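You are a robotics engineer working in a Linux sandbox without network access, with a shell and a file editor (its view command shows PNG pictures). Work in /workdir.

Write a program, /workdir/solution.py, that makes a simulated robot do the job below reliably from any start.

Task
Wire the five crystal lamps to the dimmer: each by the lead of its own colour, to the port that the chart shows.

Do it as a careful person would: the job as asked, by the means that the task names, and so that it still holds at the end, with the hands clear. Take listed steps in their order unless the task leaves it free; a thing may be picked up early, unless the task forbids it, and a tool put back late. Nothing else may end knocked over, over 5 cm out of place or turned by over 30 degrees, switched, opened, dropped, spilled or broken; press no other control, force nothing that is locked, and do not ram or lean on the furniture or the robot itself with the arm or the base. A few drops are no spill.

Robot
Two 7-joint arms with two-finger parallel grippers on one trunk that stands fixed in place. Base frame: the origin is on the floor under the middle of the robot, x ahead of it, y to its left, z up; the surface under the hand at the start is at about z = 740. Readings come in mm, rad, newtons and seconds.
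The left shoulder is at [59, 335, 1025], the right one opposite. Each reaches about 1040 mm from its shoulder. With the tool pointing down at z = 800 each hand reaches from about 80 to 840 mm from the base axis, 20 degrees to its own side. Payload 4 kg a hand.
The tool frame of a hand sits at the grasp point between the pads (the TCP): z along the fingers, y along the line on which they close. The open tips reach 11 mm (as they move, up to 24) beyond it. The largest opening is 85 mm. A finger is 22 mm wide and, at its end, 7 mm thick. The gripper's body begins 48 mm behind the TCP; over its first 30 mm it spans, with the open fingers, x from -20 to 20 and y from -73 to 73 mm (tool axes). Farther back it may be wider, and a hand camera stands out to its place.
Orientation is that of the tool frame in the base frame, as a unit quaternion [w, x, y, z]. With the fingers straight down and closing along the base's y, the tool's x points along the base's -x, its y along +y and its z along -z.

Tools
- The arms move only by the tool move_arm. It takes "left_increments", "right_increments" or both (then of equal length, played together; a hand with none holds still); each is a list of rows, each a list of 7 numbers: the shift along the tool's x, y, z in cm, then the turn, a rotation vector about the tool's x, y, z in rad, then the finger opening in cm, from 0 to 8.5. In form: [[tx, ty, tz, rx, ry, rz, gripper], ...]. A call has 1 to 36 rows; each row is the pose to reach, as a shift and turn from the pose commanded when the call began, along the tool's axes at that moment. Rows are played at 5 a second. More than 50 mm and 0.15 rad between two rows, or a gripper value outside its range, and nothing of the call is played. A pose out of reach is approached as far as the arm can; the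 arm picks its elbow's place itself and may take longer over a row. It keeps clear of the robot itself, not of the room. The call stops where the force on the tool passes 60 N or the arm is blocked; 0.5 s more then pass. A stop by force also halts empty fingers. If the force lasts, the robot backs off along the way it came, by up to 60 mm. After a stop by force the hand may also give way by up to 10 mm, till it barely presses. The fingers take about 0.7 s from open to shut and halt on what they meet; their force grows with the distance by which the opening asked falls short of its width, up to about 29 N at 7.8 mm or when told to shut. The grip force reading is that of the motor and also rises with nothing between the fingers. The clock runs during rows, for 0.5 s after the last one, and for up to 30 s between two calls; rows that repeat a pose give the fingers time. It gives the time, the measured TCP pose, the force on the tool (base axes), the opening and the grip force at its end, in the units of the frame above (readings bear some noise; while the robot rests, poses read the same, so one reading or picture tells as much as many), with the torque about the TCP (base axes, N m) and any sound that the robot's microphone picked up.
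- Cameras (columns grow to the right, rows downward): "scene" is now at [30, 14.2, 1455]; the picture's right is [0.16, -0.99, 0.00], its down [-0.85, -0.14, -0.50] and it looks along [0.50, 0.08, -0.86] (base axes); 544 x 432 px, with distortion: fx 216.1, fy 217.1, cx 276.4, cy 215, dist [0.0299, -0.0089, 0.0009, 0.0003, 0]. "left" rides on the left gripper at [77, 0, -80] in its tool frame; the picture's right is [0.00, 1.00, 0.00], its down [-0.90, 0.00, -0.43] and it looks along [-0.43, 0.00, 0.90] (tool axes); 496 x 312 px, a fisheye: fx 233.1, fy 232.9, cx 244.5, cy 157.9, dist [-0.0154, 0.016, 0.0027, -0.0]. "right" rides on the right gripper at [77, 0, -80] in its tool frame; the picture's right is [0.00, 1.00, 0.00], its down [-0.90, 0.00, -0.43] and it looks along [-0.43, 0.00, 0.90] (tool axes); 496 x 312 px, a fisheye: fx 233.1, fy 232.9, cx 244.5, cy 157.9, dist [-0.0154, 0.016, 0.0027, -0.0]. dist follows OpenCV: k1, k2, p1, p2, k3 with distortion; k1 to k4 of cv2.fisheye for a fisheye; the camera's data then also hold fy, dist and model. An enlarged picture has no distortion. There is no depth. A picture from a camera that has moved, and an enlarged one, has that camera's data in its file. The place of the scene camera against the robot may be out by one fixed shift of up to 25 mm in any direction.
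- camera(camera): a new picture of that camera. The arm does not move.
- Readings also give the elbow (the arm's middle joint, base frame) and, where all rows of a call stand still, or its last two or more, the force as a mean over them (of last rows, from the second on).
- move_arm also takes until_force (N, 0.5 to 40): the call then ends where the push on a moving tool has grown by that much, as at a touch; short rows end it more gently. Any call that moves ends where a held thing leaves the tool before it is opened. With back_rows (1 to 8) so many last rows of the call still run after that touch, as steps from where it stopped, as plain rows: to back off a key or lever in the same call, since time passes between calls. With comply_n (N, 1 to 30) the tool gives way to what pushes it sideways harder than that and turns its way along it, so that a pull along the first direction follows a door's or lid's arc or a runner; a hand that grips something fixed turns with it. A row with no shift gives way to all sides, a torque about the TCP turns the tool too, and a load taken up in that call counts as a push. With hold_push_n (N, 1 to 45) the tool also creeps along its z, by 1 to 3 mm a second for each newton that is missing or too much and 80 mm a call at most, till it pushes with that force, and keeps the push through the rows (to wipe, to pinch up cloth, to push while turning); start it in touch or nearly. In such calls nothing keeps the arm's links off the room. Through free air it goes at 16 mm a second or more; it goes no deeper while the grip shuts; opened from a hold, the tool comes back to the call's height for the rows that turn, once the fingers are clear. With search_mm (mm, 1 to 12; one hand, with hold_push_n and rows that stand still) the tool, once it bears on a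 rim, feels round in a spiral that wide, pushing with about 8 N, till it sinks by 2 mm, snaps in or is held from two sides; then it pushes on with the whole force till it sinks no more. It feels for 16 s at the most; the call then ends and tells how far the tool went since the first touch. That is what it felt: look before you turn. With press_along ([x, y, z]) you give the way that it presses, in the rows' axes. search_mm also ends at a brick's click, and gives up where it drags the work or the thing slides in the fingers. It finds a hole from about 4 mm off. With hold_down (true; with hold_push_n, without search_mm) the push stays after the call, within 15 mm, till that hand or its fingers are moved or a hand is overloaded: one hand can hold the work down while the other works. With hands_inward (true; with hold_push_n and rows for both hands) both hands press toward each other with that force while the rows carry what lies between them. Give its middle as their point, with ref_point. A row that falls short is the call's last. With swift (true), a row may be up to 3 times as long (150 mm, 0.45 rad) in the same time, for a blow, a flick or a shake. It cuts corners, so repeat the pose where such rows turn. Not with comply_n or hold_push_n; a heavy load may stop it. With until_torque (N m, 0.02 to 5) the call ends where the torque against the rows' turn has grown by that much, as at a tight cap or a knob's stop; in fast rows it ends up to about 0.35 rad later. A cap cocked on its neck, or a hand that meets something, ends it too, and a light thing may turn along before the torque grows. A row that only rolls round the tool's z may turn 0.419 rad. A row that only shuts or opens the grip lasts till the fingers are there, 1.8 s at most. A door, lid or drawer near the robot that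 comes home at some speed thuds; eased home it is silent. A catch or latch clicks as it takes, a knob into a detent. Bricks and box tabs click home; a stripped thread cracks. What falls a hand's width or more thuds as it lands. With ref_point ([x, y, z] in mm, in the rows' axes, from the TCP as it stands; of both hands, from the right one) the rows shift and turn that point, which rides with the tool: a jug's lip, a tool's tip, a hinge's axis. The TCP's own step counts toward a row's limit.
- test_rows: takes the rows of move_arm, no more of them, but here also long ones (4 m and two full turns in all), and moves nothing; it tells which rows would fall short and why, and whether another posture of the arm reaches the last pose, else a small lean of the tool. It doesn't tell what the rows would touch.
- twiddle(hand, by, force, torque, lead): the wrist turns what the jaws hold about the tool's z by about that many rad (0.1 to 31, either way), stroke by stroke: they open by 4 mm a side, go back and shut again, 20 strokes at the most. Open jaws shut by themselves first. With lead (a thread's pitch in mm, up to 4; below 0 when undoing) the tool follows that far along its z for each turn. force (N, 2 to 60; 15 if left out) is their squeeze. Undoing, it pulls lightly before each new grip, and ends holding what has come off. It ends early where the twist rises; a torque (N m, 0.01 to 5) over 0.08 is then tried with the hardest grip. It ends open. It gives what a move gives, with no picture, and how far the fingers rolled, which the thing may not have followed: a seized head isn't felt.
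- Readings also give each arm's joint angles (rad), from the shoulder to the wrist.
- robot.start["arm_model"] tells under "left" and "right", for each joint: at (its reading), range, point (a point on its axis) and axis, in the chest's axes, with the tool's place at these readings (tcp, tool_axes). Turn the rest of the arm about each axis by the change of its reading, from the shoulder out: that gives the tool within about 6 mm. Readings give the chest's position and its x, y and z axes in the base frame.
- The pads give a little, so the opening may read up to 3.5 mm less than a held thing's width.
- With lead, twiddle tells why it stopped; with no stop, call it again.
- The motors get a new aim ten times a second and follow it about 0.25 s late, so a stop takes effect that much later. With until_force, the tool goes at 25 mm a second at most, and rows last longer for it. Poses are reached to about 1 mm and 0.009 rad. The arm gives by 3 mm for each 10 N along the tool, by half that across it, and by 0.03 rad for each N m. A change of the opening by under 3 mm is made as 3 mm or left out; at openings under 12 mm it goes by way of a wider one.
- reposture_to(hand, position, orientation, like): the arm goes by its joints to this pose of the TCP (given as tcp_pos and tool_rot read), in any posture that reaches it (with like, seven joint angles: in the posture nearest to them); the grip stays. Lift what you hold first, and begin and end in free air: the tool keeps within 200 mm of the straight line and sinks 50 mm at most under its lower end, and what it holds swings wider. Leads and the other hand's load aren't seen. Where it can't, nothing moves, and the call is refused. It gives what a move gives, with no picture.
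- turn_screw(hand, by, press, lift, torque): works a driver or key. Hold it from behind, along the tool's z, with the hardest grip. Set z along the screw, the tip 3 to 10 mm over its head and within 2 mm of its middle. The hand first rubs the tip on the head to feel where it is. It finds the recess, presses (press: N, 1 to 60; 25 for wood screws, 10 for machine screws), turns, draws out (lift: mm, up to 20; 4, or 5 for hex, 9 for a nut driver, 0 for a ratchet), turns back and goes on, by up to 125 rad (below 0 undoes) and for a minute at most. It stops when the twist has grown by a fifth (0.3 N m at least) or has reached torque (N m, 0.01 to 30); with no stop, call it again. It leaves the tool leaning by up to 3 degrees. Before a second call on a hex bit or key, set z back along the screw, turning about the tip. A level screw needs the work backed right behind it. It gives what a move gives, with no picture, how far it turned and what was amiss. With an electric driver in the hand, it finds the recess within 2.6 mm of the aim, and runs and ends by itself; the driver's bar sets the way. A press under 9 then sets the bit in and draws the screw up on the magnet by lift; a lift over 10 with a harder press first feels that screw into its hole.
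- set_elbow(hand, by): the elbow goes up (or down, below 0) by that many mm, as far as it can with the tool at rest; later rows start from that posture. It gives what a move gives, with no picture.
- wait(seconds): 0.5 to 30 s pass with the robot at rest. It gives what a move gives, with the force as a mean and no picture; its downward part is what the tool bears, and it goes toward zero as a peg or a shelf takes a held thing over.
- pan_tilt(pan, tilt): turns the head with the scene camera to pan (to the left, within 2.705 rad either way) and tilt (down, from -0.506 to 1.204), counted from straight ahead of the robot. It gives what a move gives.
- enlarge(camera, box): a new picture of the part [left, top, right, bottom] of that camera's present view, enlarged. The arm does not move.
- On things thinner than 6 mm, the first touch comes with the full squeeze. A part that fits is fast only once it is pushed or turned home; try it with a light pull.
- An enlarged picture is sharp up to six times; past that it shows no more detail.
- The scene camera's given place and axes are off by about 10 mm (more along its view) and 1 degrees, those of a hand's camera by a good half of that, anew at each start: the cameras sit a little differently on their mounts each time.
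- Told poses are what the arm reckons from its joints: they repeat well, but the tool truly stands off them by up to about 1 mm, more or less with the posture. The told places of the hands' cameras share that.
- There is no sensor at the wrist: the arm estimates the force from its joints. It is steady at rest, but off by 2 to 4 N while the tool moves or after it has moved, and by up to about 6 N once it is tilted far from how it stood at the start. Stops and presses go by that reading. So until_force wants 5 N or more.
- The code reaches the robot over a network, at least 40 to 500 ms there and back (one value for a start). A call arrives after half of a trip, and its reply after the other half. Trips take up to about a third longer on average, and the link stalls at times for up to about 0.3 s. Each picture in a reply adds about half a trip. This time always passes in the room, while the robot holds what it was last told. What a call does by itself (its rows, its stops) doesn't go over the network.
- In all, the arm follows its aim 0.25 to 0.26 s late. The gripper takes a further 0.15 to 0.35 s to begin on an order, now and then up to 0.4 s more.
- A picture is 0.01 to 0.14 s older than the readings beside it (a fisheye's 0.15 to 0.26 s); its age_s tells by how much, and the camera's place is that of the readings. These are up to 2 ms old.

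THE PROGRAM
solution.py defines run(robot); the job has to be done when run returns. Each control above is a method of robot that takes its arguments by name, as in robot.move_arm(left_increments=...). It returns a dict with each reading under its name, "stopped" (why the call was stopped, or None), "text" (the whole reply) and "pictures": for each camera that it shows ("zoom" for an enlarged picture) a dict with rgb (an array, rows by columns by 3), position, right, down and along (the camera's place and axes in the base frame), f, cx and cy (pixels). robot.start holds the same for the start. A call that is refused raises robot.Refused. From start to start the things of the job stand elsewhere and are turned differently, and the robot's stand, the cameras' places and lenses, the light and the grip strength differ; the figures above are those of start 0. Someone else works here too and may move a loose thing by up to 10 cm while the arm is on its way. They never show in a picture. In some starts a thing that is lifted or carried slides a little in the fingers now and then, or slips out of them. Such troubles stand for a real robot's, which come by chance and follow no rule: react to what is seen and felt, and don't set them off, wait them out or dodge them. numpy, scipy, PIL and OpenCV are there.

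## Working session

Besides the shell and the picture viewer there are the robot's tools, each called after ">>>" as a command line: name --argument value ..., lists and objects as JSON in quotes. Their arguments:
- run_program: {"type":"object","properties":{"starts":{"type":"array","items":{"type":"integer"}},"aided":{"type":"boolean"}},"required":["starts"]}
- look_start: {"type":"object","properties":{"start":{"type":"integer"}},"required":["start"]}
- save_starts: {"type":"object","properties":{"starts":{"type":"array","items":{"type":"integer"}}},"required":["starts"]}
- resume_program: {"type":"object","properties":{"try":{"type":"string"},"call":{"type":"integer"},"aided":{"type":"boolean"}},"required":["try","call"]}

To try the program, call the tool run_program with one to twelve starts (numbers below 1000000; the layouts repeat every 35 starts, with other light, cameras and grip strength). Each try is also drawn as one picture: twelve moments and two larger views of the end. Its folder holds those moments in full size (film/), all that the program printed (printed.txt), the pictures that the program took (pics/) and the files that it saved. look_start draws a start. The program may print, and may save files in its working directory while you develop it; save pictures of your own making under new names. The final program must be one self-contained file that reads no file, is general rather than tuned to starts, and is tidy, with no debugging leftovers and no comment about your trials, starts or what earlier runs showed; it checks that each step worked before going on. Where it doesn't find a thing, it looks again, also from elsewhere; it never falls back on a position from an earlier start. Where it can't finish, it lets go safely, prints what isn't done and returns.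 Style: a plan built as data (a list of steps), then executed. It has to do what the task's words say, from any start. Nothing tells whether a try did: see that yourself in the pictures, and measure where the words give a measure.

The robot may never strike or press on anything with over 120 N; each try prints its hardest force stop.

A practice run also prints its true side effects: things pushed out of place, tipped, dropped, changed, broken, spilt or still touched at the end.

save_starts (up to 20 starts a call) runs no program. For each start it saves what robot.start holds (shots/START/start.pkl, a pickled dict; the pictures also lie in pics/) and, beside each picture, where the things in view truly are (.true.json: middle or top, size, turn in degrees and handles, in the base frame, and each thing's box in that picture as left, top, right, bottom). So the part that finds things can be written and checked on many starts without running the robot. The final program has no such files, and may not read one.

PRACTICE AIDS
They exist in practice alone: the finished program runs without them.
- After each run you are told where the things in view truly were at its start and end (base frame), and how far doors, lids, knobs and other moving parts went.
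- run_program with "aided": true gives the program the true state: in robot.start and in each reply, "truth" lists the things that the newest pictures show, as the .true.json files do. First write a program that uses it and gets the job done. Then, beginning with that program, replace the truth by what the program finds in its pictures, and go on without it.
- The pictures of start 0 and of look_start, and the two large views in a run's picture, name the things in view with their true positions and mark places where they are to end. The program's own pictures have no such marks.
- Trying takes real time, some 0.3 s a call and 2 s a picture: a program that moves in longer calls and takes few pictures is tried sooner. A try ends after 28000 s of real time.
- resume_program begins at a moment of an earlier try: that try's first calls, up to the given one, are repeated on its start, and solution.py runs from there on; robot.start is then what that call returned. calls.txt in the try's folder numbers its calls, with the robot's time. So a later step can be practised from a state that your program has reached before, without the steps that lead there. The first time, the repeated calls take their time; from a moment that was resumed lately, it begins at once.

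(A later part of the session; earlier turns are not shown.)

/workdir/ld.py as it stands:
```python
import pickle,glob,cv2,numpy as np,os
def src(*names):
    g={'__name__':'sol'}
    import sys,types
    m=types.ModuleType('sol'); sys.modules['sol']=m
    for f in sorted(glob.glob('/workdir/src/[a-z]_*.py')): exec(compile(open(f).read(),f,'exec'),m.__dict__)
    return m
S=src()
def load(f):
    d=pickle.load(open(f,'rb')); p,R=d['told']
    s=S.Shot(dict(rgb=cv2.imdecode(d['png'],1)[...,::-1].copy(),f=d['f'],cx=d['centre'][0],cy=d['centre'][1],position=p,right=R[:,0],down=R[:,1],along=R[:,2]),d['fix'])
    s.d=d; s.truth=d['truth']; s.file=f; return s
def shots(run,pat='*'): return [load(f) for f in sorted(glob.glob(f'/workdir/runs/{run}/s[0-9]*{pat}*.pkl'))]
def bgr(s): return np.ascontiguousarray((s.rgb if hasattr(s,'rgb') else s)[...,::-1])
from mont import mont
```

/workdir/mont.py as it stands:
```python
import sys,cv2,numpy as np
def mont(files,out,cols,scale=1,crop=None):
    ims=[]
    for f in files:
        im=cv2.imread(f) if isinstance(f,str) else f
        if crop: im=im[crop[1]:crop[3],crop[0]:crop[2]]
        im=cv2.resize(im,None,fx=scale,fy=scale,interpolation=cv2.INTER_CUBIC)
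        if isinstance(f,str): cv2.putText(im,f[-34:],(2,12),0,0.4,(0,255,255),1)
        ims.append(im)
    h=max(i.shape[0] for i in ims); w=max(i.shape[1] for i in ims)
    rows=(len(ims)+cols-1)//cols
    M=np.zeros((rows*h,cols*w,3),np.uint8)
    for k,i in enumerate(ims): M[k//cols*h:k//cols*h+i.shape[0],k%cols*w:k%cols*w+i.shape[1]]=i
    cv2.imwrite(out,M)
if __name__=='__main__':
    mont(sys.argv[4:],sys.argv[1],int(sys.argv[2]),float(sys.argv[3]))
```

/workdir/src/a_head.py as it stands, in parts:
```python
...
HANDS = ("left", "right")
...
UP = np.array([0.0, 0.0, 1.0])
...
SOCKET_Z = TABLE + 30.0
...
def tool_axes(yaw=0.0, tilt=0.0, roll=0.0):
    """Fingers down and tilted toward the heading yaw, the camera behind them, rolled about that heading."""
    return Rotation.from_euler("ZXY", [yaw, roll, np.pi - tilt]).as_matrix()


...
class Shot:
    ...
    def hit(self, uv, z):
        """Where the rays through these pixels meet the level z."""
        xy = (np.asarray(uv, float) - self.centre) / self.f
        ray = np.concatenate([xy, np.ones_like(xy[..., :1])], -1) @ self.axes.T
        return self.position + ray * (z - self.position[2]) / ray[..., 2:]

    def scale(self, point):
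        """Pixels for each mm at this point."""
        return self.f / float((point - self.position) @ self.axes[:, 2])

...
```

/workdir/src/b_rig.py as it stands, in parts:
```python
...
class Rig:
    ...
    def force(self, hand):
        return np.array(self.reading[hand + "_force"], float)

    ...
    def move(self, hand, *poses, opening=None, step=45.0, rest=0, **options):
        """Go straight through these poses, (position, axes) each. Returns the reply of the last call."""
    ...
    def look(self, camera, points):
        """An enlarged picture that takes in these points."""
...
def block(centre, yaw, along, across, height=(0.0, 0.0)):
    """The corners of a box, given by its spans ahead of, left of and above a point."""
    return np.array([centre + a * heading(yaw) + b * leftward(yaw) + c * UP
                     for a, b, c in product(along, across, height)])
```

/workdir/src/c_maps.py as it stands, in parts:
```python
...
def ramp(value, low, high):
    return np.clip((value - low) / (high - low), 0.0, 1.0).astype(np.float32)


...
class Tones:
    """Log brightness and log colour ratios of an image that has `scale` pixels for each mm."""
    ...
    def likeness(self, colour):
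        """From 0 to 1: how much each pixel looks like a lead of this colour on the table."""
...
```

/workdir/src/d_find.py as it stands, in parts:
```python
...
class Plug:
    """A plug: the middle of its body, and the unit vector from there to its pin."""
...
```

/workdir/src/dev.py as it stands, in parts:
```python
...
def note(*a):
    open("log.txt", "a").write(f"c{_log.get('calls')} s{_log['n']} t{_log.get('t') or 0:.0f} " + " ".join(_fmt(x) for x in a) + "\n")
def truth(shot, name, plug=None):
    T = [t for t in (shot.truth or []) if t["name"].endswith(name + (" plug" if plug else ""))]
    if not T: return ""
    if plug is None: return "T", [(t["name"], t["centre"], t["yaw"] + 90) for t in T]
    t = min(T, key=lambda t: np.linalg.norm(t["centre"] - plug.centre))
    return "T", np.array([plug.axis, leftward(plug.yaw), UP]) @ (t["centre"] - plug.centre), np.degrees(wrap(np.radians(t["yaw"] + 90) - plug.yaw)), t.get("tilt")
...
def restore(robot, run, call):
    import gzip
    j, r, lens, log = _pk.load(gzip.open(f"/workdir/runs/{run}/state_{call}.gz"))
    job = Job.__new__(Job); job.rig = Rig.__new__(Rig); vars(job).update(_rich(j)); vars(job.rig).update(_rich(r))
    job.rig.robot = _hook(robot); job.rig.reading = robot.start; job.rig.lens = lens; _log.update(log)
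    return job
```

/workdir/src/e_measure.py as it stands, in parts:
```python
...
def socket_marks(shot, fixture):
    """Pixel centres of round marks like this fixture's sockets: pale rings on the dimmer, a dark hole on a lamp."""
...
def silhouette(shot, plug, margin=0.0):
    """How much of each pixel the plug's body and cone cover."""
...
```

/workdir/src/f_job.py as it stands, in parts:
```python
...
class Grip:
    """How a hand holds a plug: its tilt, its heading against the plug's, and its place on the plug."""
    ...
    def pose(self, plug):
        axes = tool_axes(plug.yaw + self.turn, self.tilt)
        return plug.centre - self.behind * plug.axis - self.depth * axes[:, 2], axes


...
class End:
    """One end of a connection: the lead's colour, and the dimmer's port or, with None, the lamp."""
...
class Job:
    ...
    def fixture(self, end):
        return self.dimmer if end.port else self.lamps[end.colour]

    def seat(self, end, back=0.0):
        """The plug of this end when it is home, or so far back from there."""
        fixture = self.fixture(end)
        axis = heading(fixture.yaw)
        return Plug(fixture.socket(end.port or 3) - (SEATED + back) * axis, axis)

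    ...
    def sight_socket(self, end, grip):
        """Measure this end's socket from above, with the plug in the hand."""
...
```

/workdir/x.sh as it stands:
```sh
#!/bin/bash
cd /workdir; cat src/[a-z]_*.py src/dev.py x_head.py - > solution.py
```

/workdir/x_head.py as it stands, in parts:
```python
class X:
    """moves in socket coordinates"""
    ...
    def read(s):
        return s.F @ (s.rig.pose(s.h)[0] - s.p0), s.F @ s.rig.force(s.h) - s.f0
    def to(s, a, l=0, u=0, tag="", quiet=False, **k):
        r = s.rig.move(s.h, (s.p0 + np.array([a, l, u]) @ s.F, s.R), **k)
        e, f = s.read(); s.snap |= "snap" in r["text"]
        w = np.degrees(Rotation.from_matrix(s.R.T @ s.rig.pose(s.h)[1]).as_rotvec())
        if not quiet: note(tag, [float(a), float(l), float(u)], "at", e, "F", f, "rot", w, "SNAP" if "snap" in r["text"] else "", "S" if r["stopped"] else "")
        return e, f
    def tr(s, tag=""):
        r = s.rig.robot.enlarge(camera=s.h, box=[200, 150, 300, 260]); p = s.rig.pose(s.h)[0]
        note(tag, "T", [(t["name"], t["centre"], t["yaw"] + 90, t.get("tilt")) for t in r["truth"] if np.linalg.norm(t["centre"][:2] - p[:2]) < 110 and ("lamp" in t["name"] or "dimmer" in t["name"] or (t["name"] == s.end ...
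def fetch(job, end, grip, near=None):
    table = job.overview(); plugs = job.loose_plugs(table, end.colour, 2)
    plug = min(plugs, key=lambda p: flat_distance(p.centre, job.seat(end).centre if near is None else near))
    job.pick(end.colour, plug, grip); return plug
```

View /workdir/v/a.png

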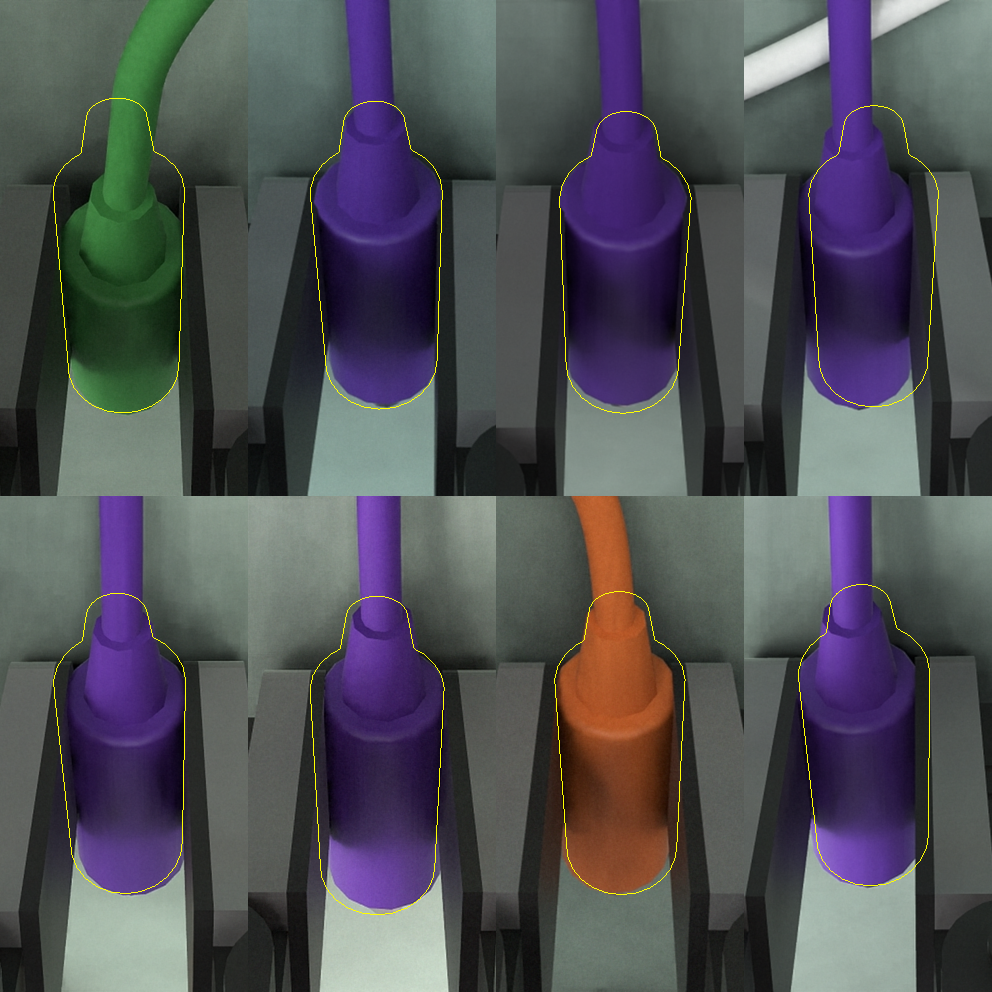

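```bash
cd /workdir && cat >> x_head.py <<'E'
def held_fit(shot, colour, plug):
    like = Tones(shot.rgb, shot.scale(plug.centre)).likeness(colour) if colour != "white" else ramp(np.log(shot.rgb.mean(-1) + 10.0), np.log(70), np.log(110))
    ev = like - 0.5
    left = np.cross(UP, plug.axis)
    def placed(x): return Plug(plug.centre + x[0] * plug.axis + x[1] * left, plug.axis)
    b = minimize(lambda x: -(ev * silhouette(shot, placed(x))).sum(), np.zeros(2), method="Nelder-Mead", options={"initial_simplex": np.vstack([np.zeros(2), np.eye(2)]), "xatol": 0.03, "fatol": 5}).x
    return b
def align(x):
    rig, job, end = x.rig, x.job, x.end; fx = job.fixture(end)
    x.to(-30, 0, 30, quiet=True); x.to(-22, 0, 0, quiet=True, step=20, rest=1)
    e, _ = x.read(); seat = job.seat(end); plug = Plug(seat.centre + e @ x.F, seat.axis)
    shot = rig.look(x.h, block(plug.centre, plug.yaw, (-34, 45), (-22, 22)))
    b = held_fit(shot, end.colour, plug)
    socket = fx.socket(end.port or 3); marks = socket_marks(shot, fx)
    holes = [x.F @ (h - socket) for h in shot.hit(marks, SOCKET_Z)]
    note("align at", e, "held", b, "holes", holes, truth(shot, end.colour, plug))
    h = min(holes, key=np.linalg.norm) if holes else np.zeros(3)
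    x.p0 = x.p0 + (h[1] - b[1]) * x.F[1]
    c = np.zeros(2)
    for _ in range(4):
        e, _ = x.to(-13, c[0], c[1], "pre")
        if np.abs(e[1:]).max() < 0.35: break
        c -= 0.8 * e[1:]
    x.f0 = x.F @ rig.force(x.h); x.c = c
E
./x.sh <<'E'
def run(robot):
    job = restore(robot, "016_start2", 48); rig = job.rig
    end = End("purple"); grip = Grip("right", 0.08, 0.0, -2, 18.5)
    fetch(job, end, grip); job.sight_socket(end, grip)
    x = X(job, end, grip); align(x); note("RESUME HERE")
    for a in (-8, -4, -1, 2, 4, 6, 8, 10, 12, 14, 16, 18):
        e, f = x.to(a, *x.c)
        if x.snap or e[0] > 5: break
    x.tr()
E
```

```text
(no output)
```

>>> resume_program --try "016_start2" --call 48 --aided true

```text
start 2: the program ran to its end; ended at 114 s after 30 calls; force stops 0; side effects: purple lead b is still touched; picture: runs/018_start2/film.png
truly, at the start (base frame, mm): orange lead middle [448.0, 101.0, 745.0]; orange plug middle [560.0, 195.0, 747.0], turned -75.0 degrees; orange plug middle [593.0, 83.0, 747.0], turned -75.0 degrees; white lead middle [365.0, -216.0, 742.0]; white plug middle [452.0, -100.0, 747.0], turned -60.0 degrees; white plug middle [509.0, -200.0, 747.0], turned -60.0 degrees; purple lead middle [379.0, 17.0, 744.0]; purple plug middle [506.0, 90.0, 747.0], turned -81.0 degrees; purple plug middle [517.0, -24.0, 747.0], turned -83.0 degrees; blue lead middle [477.0, 424.0, 743.0]; blue plug middle [588.0, 518.0, 747.0], turned -73.0 degrees; blue plug middle [621.0, 407.0, 747.0], turned -73.0 degrees; green lead middle [440.0, 125.0, 743.0]; green plug middle [583.0, 152.0, 747.0], turned -103.0 degrees; green plug middle [557.0, 39.0, 747.0], turned -103.0 degrees; agate lamp middle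 [724.0, -210.0, 822.0], turned -90.0 degrees
truly, at the end (base frame, mm): orange lead middle [449.0, 101.0, 744.0]; orange plug middle [560.0, 195.0, 747.0], turned -75.0 degrees; orange plug middle [593.0, 83.0, 747.0], turned -75.0 degrees; white lead middle [365.0, -216.0, 742.0]; white plug middle [452.0, -100.0, 747.0], turned -60.0 degrees; white plug middle [509.0, -200.0, 747.0], turned -60.0 degrees; purple lead middle [487.0, -56.0, 752.0]; purple plug middle [514.0, 105.0, 747.0], turned -50.0 degrees; purple plug middle [673.0, -102.0, 769.0], turned -93.0 degrees; blue lead middle [477.0, 424.0, 743.0]; blue plug middle [588.0, 518.0, 747.0], turned -73.0 degrees; blue plug middle [621.0, 407.0, 747.0], turned -73.0 degrees; green lead middle [440.0, 125.0, 743.0]; green plug middle [583.0, 152.0, 747.0], turned -103.0 degrees; green plug middle [557.0, 39.0, 747.0], turned -103.0 degrees; amethyst lamp middle [753.0, -106.0, 827.0], turned -93.0 degrees
```

```bash
cd /workdir && cat runs/018*/log.txt | cut -c1-260
```

```text
c54 s27 t85 pick purple right head (519.2,-21.6,747.0|7.5) fine (516.4,-23.0,747.0|6.8) 0.93 [T [0.49 -1.1 0.000] 0.22 90]
c57 s27 t90  shut 13.6 [-0.80 0.90 1.4] [-0.30 -0.48 0.66]
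c61 s29 t95  hole 28.0 [2.1 -2.8 0.000] [-3.4 -2.8] [T [[amethyst lamp [751.0 -107.0 827.0] -3.0]]]
c64 s30 t98 align at [-21.8 -0.75 0.46] held [-2.0 0.56] holes [[-0.31 -0.06 0.000]] [T [-0.49 0.25 -0.46] -0.25 90]
c65 s30 t100 pre [-13.0 0.000 0.000] at [-14.0 -0.66 0.46] F [-0.87 -0.54 0.40] rot [0.24 0.22 0.11]  
c66 s30 t101 pre [-13.0 0.53 -0.37] at [-14.0 -0.66 0.66] F [-0.88 -0.44 0.30] rot [0.13 0.22 0.11]  
c67 s30 t102 pre [-13.0 1.1 -0.89] at [-13.0 0.49 -0.64] F [-0.038 -1.3 1.2] rot [0.24 0.22 0.11]  
c68 s30 t103 pre [-13.0 0.66 -0.38] at [-12.8 -0.90 1.1] F [0.043 -0.90 1.0] rot [0.13 0.22 0.11]  
c68 s30 t103 RESUME HERE
c69 s30 t104  [-8.0 1.4 -1.2] at [-8.7 0.60 -0.64] F [-1.3 1.9 -0.70] rot [0.13 0.22 0.11]  
c70 s30 t106  [-4.0 1.4 -1.2] at [-8.0 0.33 -0.44] F [-6.6 -0.72 0.000] rot [0.25 0.56 0.11]  
c71 s30 t107  [-1.0 1.4 -1.2] at [-7.9 0.33 -0.34] F [-13.6 -2.5 2.6] rot [0.38 1.1 0.10]  
c72 s30 t108  [2.0 1.4 -1.2] at [-7.8 0.44 -0.24] F [-16.5 -3.2 4.0] rot [0.50 1.2 0.10]  
c73 s30 t109  [4.0 1.4 -1.2] at [-7.6 0.35 -0.14] F [-19.8 -3.0 4.9] rot [0.50 1.6 -0.018]  
c74 s30 t110  [6.0 1.4 -1.2] at [-5.5 0.85 -0.041] F [-20.4 -3.0 6.2] rot [0.39 1.6 -0.013]  
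c75 s30 t111  [8.0 1.4 -1.2] at [-1.8 0.63 -0.041] F [-16.9 -2.2 3.7] rot [0.38 1.2 -0.013]  
c76 s30 t112  [10.0 1.4 -1.2] at [-1.4 0.75 0.06] F [-20.6 -2.5 6.5] rot [0.50 1.5 0.10]  
c77 s30 t113  [12.0 1.4 -1.2] at [3.0 0.86 0.16] F [-17.8 -2.9 6.5] rot [0.38 1.2 0.10] SNAP 
c78 s30 t113  T [[purple plug [673.0 -102.0 769.0] -3.0 91] [amethyst lamp [753.0 -106.0 827.0] -3.0 0]]
```

```bash
cd /workdir && cat >> x_head.py <<'E'
def at(robot, run, state, end, grip, e):
    job = restore(robot, run, state); rig = job.rig
    rig.aim = {h: rig.pose(h) for h in HANDS}; rig.opening[grip.hand] = 0.0
    y = rig.pose(grip.hand)[1][:, 1]; job.fixture(end).yaw = float(np.arctan2(-y[0], y[1]))
    x = X(job, end, grip); x.p0 = rig.pose(grip.hand)[0] - np.array(e) @ x.F; x.f0 = x.F @ rig.force(grip.hand)
    return x
def search(x, force, mm=3, down=0.0, rows=2):
    rig = x.rig; d = x.F[0] - down * UP; d /= np.linalg.norm(d)
    opt = dict(search_mm=mm) if mm else {}
    r = rig.robot.move_arm(**{x.h + "_increments": [[0] * 7] * rows}, hold_push_n=force, press_along=(rig.aim[x.h][1].T @ d).tolist(), **opt)
    rig.reading = r; rig.aim[x.h] = rig.pose(x.h); e, f = x.read(); x.snap |= "snap" in r["text"]
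    note("search", force, "at", e, "F", f, "|", " ".join(l for l in r["text"].split("\n") if not l.startswith(("left_", "right_", "chest", "head"))))
    return e, f
E
./x.sh <<'E'
def run(robot):
    x = at(robot, "016_start2", 48, End("purple"), Grip("right", 0.08, 0.0, -2, 18.5), [-12.8, -0.9, 1.1])
    x.to(-9, 1.4, -1.2)
    search(x, 25); x.tr()
E
```

```text
(no output)
```

>>> resume_program --try "018_start2" --call 68 --aided true

```text
start 2: the program ran to its end; ended at 117 s after 3 calls; force stops 0; side effects: purple lead b is still touched; picture: runs/019_start2/film.png
truly, at the start (base frame, mm): orange lead middle [448.0, 101.0, 745.0]; orange plug middle [560.0, 195.0, 747.0], turned -75.0 degrees; orange plug middle [593.0, 83.0, 747.0], turned -75.0 degrees; white lead middle [365.0, -216.0, 742.0]; white plug middle [452.0, -100.0, 747.0], turned -60.0 degrees; white plug middle [509.0, -200.0, 747.0], turned -60.0 degrees; purple lead middle [379.0, 17.0, 744.0]; purple plug middle [506.0, 90.0, 747.0], turned -81.0 degrees; purple plug middle [517.0, -24.0, 747.0], turned -83.0 degrees; blue lead middle [477.0, 424.0, 743.0]; blue plug middle [588.0, 518.0, 747.0], turned -73.0 degrees; blue plug middle [621.0, 407.0, 747.0], turned -73.0 degrees; green lead middle [440.0, 125.0, 743.0]; green plug middle [583.0, 152.0, 747.0], turned -103.0 degrees; green plug middle [557.0, 39.0, 747.0], turned -103.0 degrees; agate lamp middle [724.0, -210.0, 822.0], turned -90.0 degrees
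truly, at the end (base frame, mm): orange lead middle [449.0, 101.0, 744.0]; orange plug middle [560.0, 195.0, 747.0], turned -75.0 degrees; orange plug middle [593.0, 83.0, 747.0], turned -75.0 degrees; white lead middle [365.0, -216.0, 742.0]; white plug middle [452.0, -100.0, 747.0], turned -60.0 degrees; white plug middle [509.0, -200.0, 747.0], turned -60.0 degrees; purple lead middle [524.0, -64.0, 755.0]; purple plug middle [512.0, 107.0, 748.0], turned -40.0 degrees; purple plug middle [724.0, -107.0, 771.0], turned -92.0 degrees; blue lead middle [477.0, 424.0, 743.0]; blue plug middle [588.0, 518.0, 747.0], turned -73.0 degrees; blue plug middle [621.0, 407.0, 747.0], turned -73.0 degrees; green lead middle [440.0, 125.0, 743.0]; green plug middle [583.0, 152.0, 747.0], turned -103.0 degrees; green plug middle [557.0, 39.0, 747.0], turned -103.0 degrees; amethyst lamp middle [804.0, -110.0, 827.0], turned -92.0 degrees
```

```bash
cd /workdir && cat runs/019*/log.txt | cut -c1-700
```

```text
c49 s23 t105  [-9.0 1.4 -1.2] at [-9.7 2.0 -0.80] F [-0.45 0.98 -0.70] rot [0.11 -0.35 -0.009]  
c50 s23 t116 search 25 at [57.0 -1.7 1.1] F [-1.4 0.33 -0.10] | time_s: 116.1 right joints allow a turn about the tool's z of: [5.76, -0.175] the right tool went since the first touch: [65.8, -7.3, 1.6] heard: snap stopped in row 2 (right hand): it sank and bears again, or is held from two sides; the commanded pose is now the measured one
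c51 s23 t116  T [[purple plug [724.0 -107.0 771.0] -2.0 88] [amethyst lamp [804.0 -110.0 827.0] -2.0 0]]
```

```bash
cd /workdir && ./x.sh <<'E'
def run(robot):
    x = at(robot, "016_start2", 48, End("purple"), Grip("right", 0.08, 0.0, -2, 18.5), [-12.8, -0.9, 1.1])
    x.R = tool_axes(x.job.fixture(x.end).yaw, 0.08); x.to(-14, 0, 0, quiet=True)
    for u in (2, 1, 0, -1, -2):
        out = []
        for l in (-2, -1, 0, 1, 2):
            e0, f0 = x.to(-13, l, u, quiet=True)
            e, f = x.to(-3.5, l, u, quiet=True, step=3)
            out.append("(%.1f,%.1f) %.1f %.0fN" % (e[1], e[2], e[0], f0[0] - f[0]))
            x.to(-14, l, u, quiet=True)
        note(u, " | ".join(out))
    x.tr()
E
```

```text
(no output)
```

>>> resume_program --try "018_start2" --call 68 --aided true

```text
start 2: the program ran to its end; ended at 203 s after 77 calls; force stops 0; side effects: purple lead b is still touched; picture: runs/020_start2/film.png
truly, at the start (base frame, mm): orange lead middle [448.0, 101.0, 745.0]; orange plug middle [560.0, 195.0, 747.0], turned -75.0 degrees; orange plug middle [593.0, 83.0, 747.0], turned -75.0 degrees; white lead middle [365.0, -216.0, 742.0]; white plug middle [452.0, -100.0, 747.0], turned -60.0 degrees; white plug middle [509.0, -200.0, 747.0], turned -60.0 degrees; purple lead middle [379.0, 17.0, 744.0]; purple plug middle [506.0, 90.0, 747.0], turned -81.0 degrees; purple plug middle [517.0, -24.0, 747.0], turned -83.0 degrees; blue lead middle [477.0, 424.0, 743.0]; blue plug middle [588.0, 518.0, 747.0], turned -73.0 degrees; blue plug middle [621.0, 407.0, 747.0], turned -73.0 degrees; green lead middle [440.0, 125.0, 743.0]; green plug middle [583.0, 152.0, 747.0], turned -103.0 degrees; green plug middle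 [557.0, 39.0, 747.0], turned -103.0 degrees; agate lamp middle [724.0, -210.0, 822.0], turned -90.0 degrees
truly, at the end (base frame, mm): orange lead middle [449.0, 101.0, 744.0]; orange plug middle [560.0, 195.0, 747.0], turned -75.0 degrees; orange plug middle [593.0, 83.0, 747.0], turned -75.0 degrees; white lead middle [365.0, -216.0, 742.0]; white plug middle [452.0, -101.0, 747.0], turned -60.0 degrees; white plug middle [509.0, -200.0, 747.0], turned -60.0 degrees; purple lead middle [477.0, -54.0, 750.0]; purple plug middle [514.0, 105.0, 747.0], turned -51.0 degrees; purple plug middle [657.0, -99.0, 764.0], turned -93.0 degrees; blue lead middle [477.0, 424.0, 743.0]; blue plug middle [588.0, 518.0, 747.0], turned -73.0 degrees; blue plug middle [621.0, 407.0, 747.0], turned -73.0 degrees; green lead middle [440.0, 125.0, 743.0]; green plug middle [583.0, 152.0, 747.0], turned -103.0 degrees; green plug middle [557.0, 39.0, 747.0], turned -103.0 degrees; amethyst lamp middle [752.0, -107.0, 827.0], turned -93.0 degrees
```

```bash
cd /workdir && cat runs/020*/log.txt | cut -c1-700
```

```text
c64 s23 t124 2 (-0.7,0.9) -7.4 5N | (0.2,0.7) -7.2 4N | (0.8,1.0) -7.7 6N | (1.4,1.0) -8.0 7N | (2.6,1.1) -9.3 8N
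c79 s23 t144 1 (-0.7,-0.3) -8.0 7N | (-0.5,-0.3) -7.9 8N | (0.9,-0.3) -8.1 8N | (1.8,-0.1) -8.5 10N | (2.8,-0.2) -9.1 10N
c94 s23 t163 0 (-1.1,-1.5) -8.7 10N | (-0.5,-1.4) -8.8 10N | (0.9,-1.5) -8.9 9N | (1.7,-1.4) -8.8 11N | (2.6,-1.7) -9.0 11N
c109 s23 t183 -1 (-1.0,-2.5) -9.1 9N | (-0.5,-3.0) -8.9 11N | (0.9,-2.9) -9.2 10N | (1.7,-2.7) -9.0 12N | (3.1,-3.5) -8.9 10N
c124 s23 t203 -2 (-1.1,-4.2) -9.0 8N | (-0.1,-4.4) -9.0 9N | (0.6,-4.2) -9.0 12N | (1.8,-4.5) -8.9 9N | (2.7,-4.7) -8.8 9N
c125 s23 t203  T [[purple plug [657.0 -99.0 764.0] -3.0 91] [amethyst lamp [752.0 -107.0 827.0] -3.0 0]]
```

```bash
cd /workdir && ./x.sh <<'E'
def run(robot):
    x = at(robot, "016_start2", 48, End("purple"), Grip("right", 0.08, 0.0, -2, 18.5), [-12.8, -0.9, 1.1])
    x.R = tool_axes(x.job.fixture(x.end).yaw, 0.08); x.to(-14, 0, 0, quiet=True)
    for u in (6, 5, 4, 3):
        out = []
        for l in (-2.5, -1.5, -.5, .5, 1.5):
            e0, f0 = x.to(-13, l, u, quiet=True)
            e, f = x.to(-3.5, l, u, quiet=True, step=3)
            out.append("(%.1f,%.1f)>(%.1f,%.1f) %.1f %.0fN" % (e0[1], e0[2], e[1], e[2], e[0], f0[0] - f[0]))
            x.to(-14, l, u, quiet=True)
        note(u, " | ".join(out))
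    x.to(-14, 0, 2); x.tr()
E
```

```text
(no output)
```

>>> resume_program --try "018_start2" --call 68 --aided true

```text
start 2: the program ran to its end; ended at 184 s after 63 calls; force stops 0; side effects: purple lead b is still touched; picture: runs/021_start2/film.png
truly, at the start (base frame, mm): orange lead middle [448.0, 101.0, 745.0]; orange plug middle [560.0, 195.0, 747.0], turned -75.0 degrees; orange plug middle [593.0, 83.0, 747.0], turned -75.0 degrees; white lead middle [365.0, -216.0, 742.0]; white plug middle [452.0, -100.0, 747.0], turned -60.0 degrees; white plug middle [509.0, -200.0, 747.0], turned -60.0 degrees; purple lead middle [379.0, 17.0, 744.0]; purple plug middle [506.0, 90.0, 747.0], turned -81.0 degrees; purple plug middle [517.0, -24.0, 747.0], turned -83.0 degrees; blue lead middle [477.0, 424.0, 743.0]; blue plug middle [588.0, 518.0, 747.0], turned -73.0 degrees; blue plug middle [621.0, 407.0, 747.0], turned -73.0 degrees; green lead middle [440.0, 125.0, 743.0]; green plug middle [583.0, 152.0, 747.0], turned -103.0 degrees; green plug middle [557.0, 39.0, 747.0], turned -103.0 degrees; agate lamp middle [724.0, -210.0, 822.0], turned -90.0 degrees
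truly, at the end (base frame, mm): orange lead middle [449.0, 101.0, 744.0]; orange plug middle [560.0, 195.0, 747.0], turned -75.0 degrees; orange plug middle [593.0, 83.0, 747.0], turned -75.0 degrees; white lead middle [365.0, -216.0, 742.0]; white plug middle [452.0, -101.0, 747.0], turned -60.0 degrees; white plug middle [509.0, -200.0, 747.0], turned -60.0 degrees; purple lead middle [477.0, -54.0, 751.0]; purple plug middle [514.0, 105.0, 747.0], turned -51.0 degrees; purple plug middle [657.0, -101.0, 768.0], turned -93.0 degrees; blue lead middle [477.0, 424.0, 743.0]; blue plug middle [588.0, 518.0, 747.0], turned -73.0 degrees; blue plug middle [621.0, 407.0, 747.0], turned -73.0 degrees; green lead middle [440.0, 125.0, 743.0]; green plug middle [583.0, 152.0, 747.0], turned -103.0 degrees; green plug middle [557.0, 39.0, 747.0], turned -103.0 degrees; amethyst lamp middle [752.0, -107.0, 827.0], turned -93.0 degrees
```

```bash
cd /workdir && cat runs/021*/log.txt | cut -c1-700
```

```text
c64 s23 t124 6 (-1.9,5.3)>(-1.3,4.5) -9.2 8N | (-0.8,5.4)>(-0.3,4.8) -9.1 9N | (0.2,5.1)>(0.4,5.1) -9.0 8N | (0.9,5.2)>(1.6,4.9) -9.1 11N | (2.3,4.9)>(2.3,4.5) -9.3 8N
c79 s23 t144 5 (-1.8,4.0)>(-0.8,2.7) -8.2 6N | (-1.2,3.6)>(-0.4,2.5) -7.7 7N | (-0.1,3.8)>(0.5,2.5) -7.8 7N | (1.2,3.7)>(0.9,1.6) -7.6 6N | (2.3,3.1)>(2.6,3.0) -9.1 9N
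c94 s23 t163 4 (-2.0,2.3)>(-1.2,1.5) -7.6 6N | (-0.6,2.2)>(-0.4,1.8) -7.2 5N | (0.1,2.1)>(0.7,1.3) -7.4 6N | (1.2,2.1)>(1.3,1.4) -7.7 7N | (1.6,1.5)>(1.7,1.5) -8.1 7N
c109 s23 t183 3 (-1.7,1.1)>(-1.2,0.7) -7.6 6N | (-1.1,0.7)>(-0.5,0.3) -6.9 4N | (-0.1,0.8)>(0.6,0.2) -7.6 6N | (1.1,0.3)>(1.3,0.3) -7.9 8N | (2.4,0.0)>(1.7,0.2) -8.1 9N
c110 s23 t184  [-14.0 0.000 2.0] at [-14.5 0.62 -0.30] F [-1.5 1.5 -0.90] rot [0.11 -0.35 -0.009]  
c111 s23 t184  T [[purple plug [657.0 -101.0 769.0] -3.0 91] [amethyst lamp [752.0 -107.0 827.0] -3.0 0]]
```

```bash
cd /workdir && ./x.sh <<'E'
def run(robot):
    x = at(robot, "016_start2", 48, End("purple"), Grip("right", 0.08, 0.0, -2, 18.5), [-12.8, -0.9, 1.1])
    x.R = tool_axes(x.job.fixture(x.end).yaw, 0.08); x.to(-14, 0, 0, quiet=True)
    e, f = x.to(-13, -.8, 3.5); x.f0 = x.F @ x.rig.force(x.h)
    for a in np.arange(-7, 16, 1.5):
        e, f = x.to(a, -.8, 3.5)
        if x.snap or e[0] > 5: break
    x.tr()
E
```

```text
(no output)
```

>>> resume_program --try "018_start2" --call 68 --aided true

```text
start 2: the program ran to its end; ended at 122 s after 17 calls; force stops 0; side effects: purple lead b is still touched; picture: runs/022_start2/film.png
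truly, at the start (base frame, mm): orange lead middle [448.0, 101.0, 745.0]; orange plug middle [560.0, 195.0, 747.0], turned -75.0 degrees; orange plug middle [593.0, 83.0, 747.0], turned -75.0 degrees; white lead middle [365.0, -216.0, 742.0]; white plug middle [452.0, -100.0, 747.0], turned -60.0 degrees; white plug middle [509.0, -200.0, 747.0], turned -60.0 degrees; purple lead middle [379.0, 17.0, 744.0]; purple plug middle [506.0, 90.0, 747.0], turned -81.0 degrees; purple plug middle [517.0, -24.0, 747.0], turned -83.0 degrees; blue lead middle [477.0, 424.0, 743.0]; blue plug middle [588.0, 518.0, 747.0], turned -73.0 degrees; blue plug middle [621.0, 407.0, 747.0], turned -73.0 degrees; green lead middle [440.0, 125.0, 743.0]; green plug middle [583.0, 152.0, 747.0], turned -103.0 degrees; green plug middle [557.0, 39.0, 747.0], turned -103.0 degrees; agate lamp middle [724.0, -210.0, 822.0], turned -90.0 degrees
truly, at the end (base frame, mm): orange lead middle [449.0, 101.0, 744.0]; orange plug middle [560.0, 195.0, 747.0], turned -75.0 degrees; orange plug middle [593.0, 83.0, 747.0], turned -75.0 degrees; white lead middle [365.0, -216.0, 742.0]; white plug middle [452.0, -101.0, 747.0], turned -60.0 degrees; white plug middle [509.0, -200.0, 747.0], turned -60.0 degrees; purple lead middle [488.0, -56.0, 753.0]; purple plug middle [514.0, 105.0, 748.0], turned -49.0 degrees; purple plug middle [674.0, -101.0, 770.0], turned -93.0 degrees; blue lead middle [477.0, 424.0, 743.0]; blue plug middle [588.0, 518.0, 747.0], turned -73.0 degrees; blue plug middle [621.0, 407.0, 747.0], turned -73.0 degrees; green lead middle [440.0, 125.0, 743.0]; green plug middle [583.0, 152.0, 747.0], turned -103.0 degrees; green plug middle [557.0, 39.0, 747.0], turned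 -103.0 degrees; amethyst lamp middle [755.0, -106.0, 827.0], turned -94.0 degrees
```

```bash
cd /workdir && cat runs/022*/log.txt | cut -c1-200
```

```text
c50 s23 t106  [-13.0 -0.80 3.5] at [-13.3 -0.43 2.8] F [-0.040 0.80 -1.9] rot [0.11 -0.35 -0.009]  
c51 s23 t107  [-7.0 -0.80 3.5] at [-8.6 0.11 2.9] F [-3.6 0.019 1.4] rot [0.11 -0.12 -0.009]  
c52 s23 t108  [-5.5 -0.80 3.5] at [-8.3 0.23 2.5] F [-5.0 0.55 1.4] rot [0.23 -0.12 -0.014]  
c53 s23 t109  [-4.0 -0.80 3.5] at [-8.2 0.23 2.6] F [-6.4 1.3 1.0] rot [0.11 0.11 -0.12]  
c54 s23 t110  [-2.5 -0.80 3.5] at [-7.6 0.26 2.3] F [-8.6 0.87 1.2] rot [0.23 0.34 -0.13]  
c55 s23 t111  [-1.0 -0.80 3.5] at [-6.4 -0.08 1.5] F [-9.2 -0.26 -0.10] rot [0.23 0.34 -0.13]  
c56 s23 t112  [0.50 -0.80 3.5] at [-5.5 -0.23 1.3] F [-11.1 -0.96 1.5] rot [0.24 0.45 -0.014]  
c57 s23 t113  [2.0 -0.80 3.5] at [-5.0 -0.21 1.3] F [-12.6 -1.9 3.2] rot [0.36 0.68 -0.019]  
c58 s23 t114  [3.5 -0.80 3.5] at [-4.7 0.005 1.2] F [-14.6 -1.4 3.5] rot [0.24 0.79 -0.13]  
c59 s23 t115  [5.0 -0.80 3.5] at [-4.4 0.020 1.2] F [-15.6 -1.2 4.2] rot [0.36 0.91 -0.13]  
c60 s23 t116  [6.5 -0.80 3.5] at [-4.3 -0.07 1.3] F [-17.2 -1.5 4.5] rot [0.36 1.0 -0.13]  
c61 s23 t118  [8.0 -0.80 3.5] at [-2.8 0.20 1.4] F [-20.6 -1.2 5.6] rot [0.37 1.1 -0.13]  
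c62 s23 t119  [9.5 -0.80 3.5] at [-1.9 0.65 1.3] F [-20.8 -2.1 4.5] rot [0.37 1.1 -0.13]  
c63 s23 t120  [11.0 -0.80 3.5] at [-0.78 0.90 1.1] F [-20.5 -1.1 4.6] rot [0.37 1.1 -0.13]  
c64 s23 t121  [12.5 -0.80 3.5] at [3.1 1.3 1.3] F [-16.4 -0.82 2.6] rot [0.25 1.0 -0.13] SNAP 
c65 s23 t121  T [[purple plug [674.0 -101.0 770.0] -3.0 89] [amethyst lamp [755.0 -106.0 827.0] -4.0 0]]
```

```bash
cd /workdir && ./x.sh <<'E'
def run(robot):
    x = at(robot, "016_start2", 48, End("purple"), Grip("right", 0.08, 0.0, -2, 18.5), [-12.8, -0.9, 1.1])
    x.R = tool_axes(x.job.fixture(x.end).yaw, 0.08); x.to(-14, 0, 0, quiet=True)
    for l, u in ((0, 0), (0, 1.5), (0, 2.5), (0, -1.5), (0, -2.5), (1.5, 0), (-1.5, 0), (1.5, -1.5)):
        l, u = l - .8, u + 2.4; out = []
        for rad in (0, 2.5, 4.5):
            e0, f0 = x.to(-13, l, u, quiet=True)
            path = [(x.p0 + np.array([a, l + rad * np.cos(t), u + rad * np.sin(t) + 0.1 * (a + 8)]) @ x.F, x.R) for a, t in zip(np.linspace(-6, -1, 16), np.arange(16) * np.pi / 4)]
            x.to(-6.5, l, u, quiet=True, step=3)
            x.rig.move(x.h, *path)
            e, f = x.to(-1, l, u + .7, quiet=True)
            out.append("(%.1f,%.1f)>(%.1f,%.1f) %.1f %.0fN" % (e0[1], e0[2], e[1], e[2], e[0], f0[0] - f[0]))
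            x.to(-15, l, u, quiet=True)
        note(" | ".join(out))
    x.tr()
E
```

```text
(no output)
```

>>> resume_program --try "018_start2" --call 68 --aided true

```text
start 2: the program ran to its end; ended at 322 s after 122 calls; force stops 0; side effects: purple lead b is still touched; picture: runs/023_start2/film.png
truly, at the start (base frame, mm): orange lead middle [448.0, 101.0, 745.0]; orange plug middle [560.0, 195.0, 747.0], turned -75.0 degrees; orange plug middle [593.0, 83.0, 747.0], turned -75.0 degrees; white lead middle [365.0, -216.0, 742.0]; white plug middle [452.0, -100.0, 747.0], turned -60.0 degrees; white plug middle [509.0, -200.0, 747.0], turned -60.0 degrees; purple lead middle [379.0, 17.0, 744.0]; purple plug middle [506.0, 90.0, 747.0], turned -81.0 degrees; purple plug middle [517.0, -24.0, 747.0], turned -83.0 degrees; blue lead middle [477.0, 424.0, 743.0]; blue plug middle [588.0, 518.0, 747.0], turned -73.0 degrees; blue plug middle [621.0, 407.0, 747.0], turned -73.0 degrees; green lead middle [440.0, 125.0, 743.0]; green plug middle [583.0, 152.0, 747.0], turned -103.0 degrees; green plug middle [557.0, 39.0, 747.0], turned -103.0 degrees; agate lamp middle [724.0, -210.0, 822.0], turned -90.0 degrees
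truly, at the end (base frame, mm): orange lead middle [449.0, 101.0, 744.0]; orange plug middle [560.0, 195.0, 747.0], turned -75.0 degrees; orange plug middle [593.0, 83.0, 747.0], turned -75.0 degrees; white lead middle [365.0, -217.0, 742.0]; white plug middle [452.0, -101.0, 747.0], turned -61.0 degrees; white plug middle [509.0, -201.0, 747.0], turned -60.0 degrees; purple lead middle [476.0, -54.0, 751.0]; purple plug middle [514.0, 105.0, 747.0], turned -51.0 degrees; purple plug middle [656.0, -100.0, 769.0], turned -93.0 degrees; blue lead middle [477.0, 424.0, 743.0]; blue plug middle [588.0, 518.0, 747.0], turned -73.0 degrees; blue plug middle [621.0, 407.0, 747.0], turned -73.0 degrees; green lead middle [440.0, 125.0, 743.0]; green plug middle [583.0, 152.0, 747.0], turned -103.0 degrees; green plug middle [557.0, 39.0, 747.0], turned -103.0 degrees; amethyst lamp middle [751.0, -107.0, 827.0], turned -93.0 degrees
```

```bash
cd /workdir && cat runs/023*/log.txt | cut -c1-200
```

```text
c64 s23 t132 (-0.4,1.8)>(0.0,1.3) -6.6 8N | (-0.3,1.8)>(-0.1,0.9) -5.7 7N | (0.3,2.4)>(-0.6,1.3) -5.5 8N
c79 s23 t158 (-0.2,3.4)>(-0.1,1.6) -6.8 9N | (-0.5,3.4)>(-0.5,1.3) -6.3 9N | (-0.3,3.2)>(-2.0,1.2) -5.2 7N
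c94 s23 t186 (-0.3,4.0)>(0.2,4.1) -9.2 14N | (-0.3,4.2)>(-1.4,1.5) -6.5 8N | (-0.6,4.2)>(-2.3,1.3) -5.8 7N
c109 s23 t213 (0.3,0.6)>(0.8,1.2) -9.1 14N | (0.4,1.1)>(-1.2,0.8) -7.6 10N | (0.3,0.6)>(-0.4,0.7) -5.5 7N
c124 s23 t240 (0.5,0.3)>(0.7,0.4) -7.8 11N | (0.3,0.0)>(0.2,0.8) -7.0 11N | (-0.2,-0.6)>(-0.2,0.4) -5.4 8N
c139 s23 t267 (1.5,1.8)>(0.8,1.5) -7.4 12N | (1.7,1.8)>(0.1,0.7) -6.5 8N | (1.6,1.4)>(1.4,0.6) -5.3 7N
c154 s23 t294 (-1.0,1.7)>(0.6,1.1) -6.7 7N | (-1.2,1.8)>(1.0,1.1) -5.9 7N | (-1.4,1.8)>(-1.8,0.7) -5.2 8N
c169 s23 t321 (1.7,0.2)>(1.9,0.2) -8.9 14N | (1.7,-0.3)>(1.9,-0.3) -9.1 12N | (1.7,0.1)>(0.3,0.4) -6.4 8N
c170 s23 t321  T [[purple plug [656.0 -100.0 769.0] -3.0 91] [amethyst lamp [751.0 -107.0 827.0] -3.0 0]]
```

```bash
cd /workdir && cat >> x_head.py <<'E'
def helix(x, a0, a1, r0, r1, l, u, n=8, k=0.0, tag="helix"):
    path = [(x.p0 + np.array([a, l + r * np.cos(t), u + r * np.sin(t) + k * (a + 8)]) @ x.F, x.R) for a, r, t in zip(np.linspace(a0, a1, n), np.linspace(r0, r1, n), np.arange(n) * np.pi / 4)]
    r = x.rig.move(x.h, *path, (x.p0 + np.array([a1, l, u + k * (a1 + 8)]) @ x.F, x.R)); e, f = x.read(); x.snap |= "snap" in r["text"]
    note(tag, float(a1), "at", e, "F", f, "SNAP" if "snap" in r["text"] else "")
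    return e, f
E
./x.sh <<'E'
def run(robot):
    x = at(robot, "016_start2", 48, End("purple"), Grip("right", 0.08, 0.0, -2, 18.5), [-12.8, -0.9, 1.1])
    x.R = tool_axes(x.job.fixture(x.end).yaw, 0.08); x.to(-14, 0, 0, quiet=True)
    l, u = -.8, 2.4
    e, f = x.to(-13, l, u); x.f0 = x.F @ x.rig.force(x.h)
    helix(x, -6, -1, 4.5, 4.5, l, u, 16)
    for a in np.arange(-1, 16, 2.):
        e, f = helix(x, a, a + 2, 3, 3, l, u)
        if x.snap or e[0] > 5: break
    x.tr()
E
```

```text
(no output)
```

>>> resume_program --try "018_start2" --call 68 --aided true

```text
start 2: the program ran to its end; ended at 127 s after 10 calls; force stops 0; side effects: purple lead b is still touched; picture: runs/024_start2/film.png
truly, at the start (base frame, mm): orange lead middle [448.0, 101.0, 745.0]; orange plug middle [560.0, 195.0, 747.0], turned -75.0 degrees; orange plug middle [593.0, 83.0, 747.0], turned -75.0 degrees; white lead middle [365.0, -216.0, 742.0]; white plug middle [452.0, -100.0, 747.0], turned -60.0 degrees; white plug middle [509.0, -200.0, 747.0], turned -60.0 degrees; purple lead middle [379.0, 17.0, 744.0]; purple plug middle [506.0, 90.0, 747.0], turned -81.0 degrees; purple plug middle [517.0, -24.0, 747.0], turned -83.0 degrees; blue lead middle [477.0, 424.0, 743.0]; blue plug middle [588.0, 518.0, 747.0], turned -73.0 degrees; blue plug middle [621.0, 407.0, 747.0], turned -73.0 degrees; green lead middle [440.0, 125.0, 743.0]; green plug middle [583.0, 152.0, 747.0], turned -103.0 degrees; green plug middle [557.0, 39.0, 747.0], turned -103.0 degrees; agate lamp middle [724.0, -210.0, 822.0], turned -90.0 degrees
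truly, at the end (base frame, mm): orange lead middle [449.0, 101.0, 744.0]; orange plug middle [560.0, 195.0, 747.0], turned -75.0 degrees; orange plug middle [593.0, 83.0, 747.0], turned -75.0 degrees; white lead middle [365.0, -216.0, 742.0]; white plug middle [452.0, -100.0, 747.0], turned -60.0 degrees; white plug middle [509.0, -200.0, 747.0], turned -60.0 degrees; purple lead middle [487.0, -56.0, 753.0]; purple plug middle [513.0, 106.0, 747.0], turned -51.0 degrees; purple plug middle [673.0, -102.0, 770.0], turned -93.0 degrees; blue lead middle [477.0, 424.0, 743.0]; blue plug middle [588.0, 518.0, 747.0], turned -73.0 degrees; blue plug middle [621.0, 407.0, 747.0], turned -73.0 degrees; green lead middle [440.0, 125.0, 743.0]; green plug middle [583.0, 152.0, 747.0], turned -103.0 degrees; green plug middle [557.0, 39.0, 747.0], turned -103.0 degrees; amethyst lamp middle [753.0, -106.0, 827.0], turned -93.0 degrees
```

```bash
cd /workdir && cat runs/024*/log.txt | cut -c1-200
```

```text
c50 s23 t106  [-13.0 -0.80 2.4] at [-13.2 -0.42 1.8] F [-0.24 0.89 -2.4] rot [0.11 -0.35 -0.009]  
c51 s23 t110 helix -1.0 at [-5.6 -0.44 0.80] F [-6.2 -0.91 2.4] 
c52 s23 t113 helix 1.0 at [-5.1 -0.41 0.90] F [-10.8 -1.8 5.1] 
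c53 s23 t115 helix 3.0 at [-4.6 -0.39 1.0] F [-13.3 -3.9 5.3] 
c54 s23 t118 helix 5.0 at [-4.2 -0.27 1.4] F [-15.4 -3.9 5.4] 
c55 s23 t121 helix 7.0 at [-3.4 -0.33 1.2] F [-17.3 -3.9 6.9] 
c56 s23 t123 helix 9.0 at [-2.6 0.21 1.2] F [-19.5 -4.8 9.4] 
c57 s23 t126 helix 11.0 at [2.0 0.75 1.3] F [-15.9 -3.0 6.6] SNAP
c58 s23 t126  T [[purple plug [673.0 -102.0 770.0] -3.0 90] [amethyst lamp [753.0 -106.0 827.0] -3.0 0]]
```

```bash
cd /workdir && cat > t4.py <<'E'
from ld import *
import re
ims=[]
for run in ('008_start0','008_start2'):
  log=open(f'runs/{run}/log.txt').read().split('\n'); seen={}
  for l in log:
    m=re.match(r'c\d+ s(\d+) t\d+ pick (\w+) (\w+)',l)
    if m and m[2] in('white','blue','green','orange'):
        seen[m[2]]=seen.get(m[2],0)+1
        if seen[m[2]]>(2 if m[2]=='white' else 1) or (m[2] in('green','orange') and run=='008_start0'): continue
        n=int(m[1])
        for k in (1,3):
            f=glob.glob(f'runs/{run}/s{n+k:03d}*')[0]
            if k==3 and 'plug_in' not in f: continue
            s=load(f); im=bgr(s); h,w=im.shape[:2]; ims.append(cv2.resize(im[:, w//5:4*w//5],(210,350),interpolation=cv2.INTER_AREA))
mont(ims,'v/a.png',7,1.0)
E
python3 t4.py
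```

```text
(no output)
```

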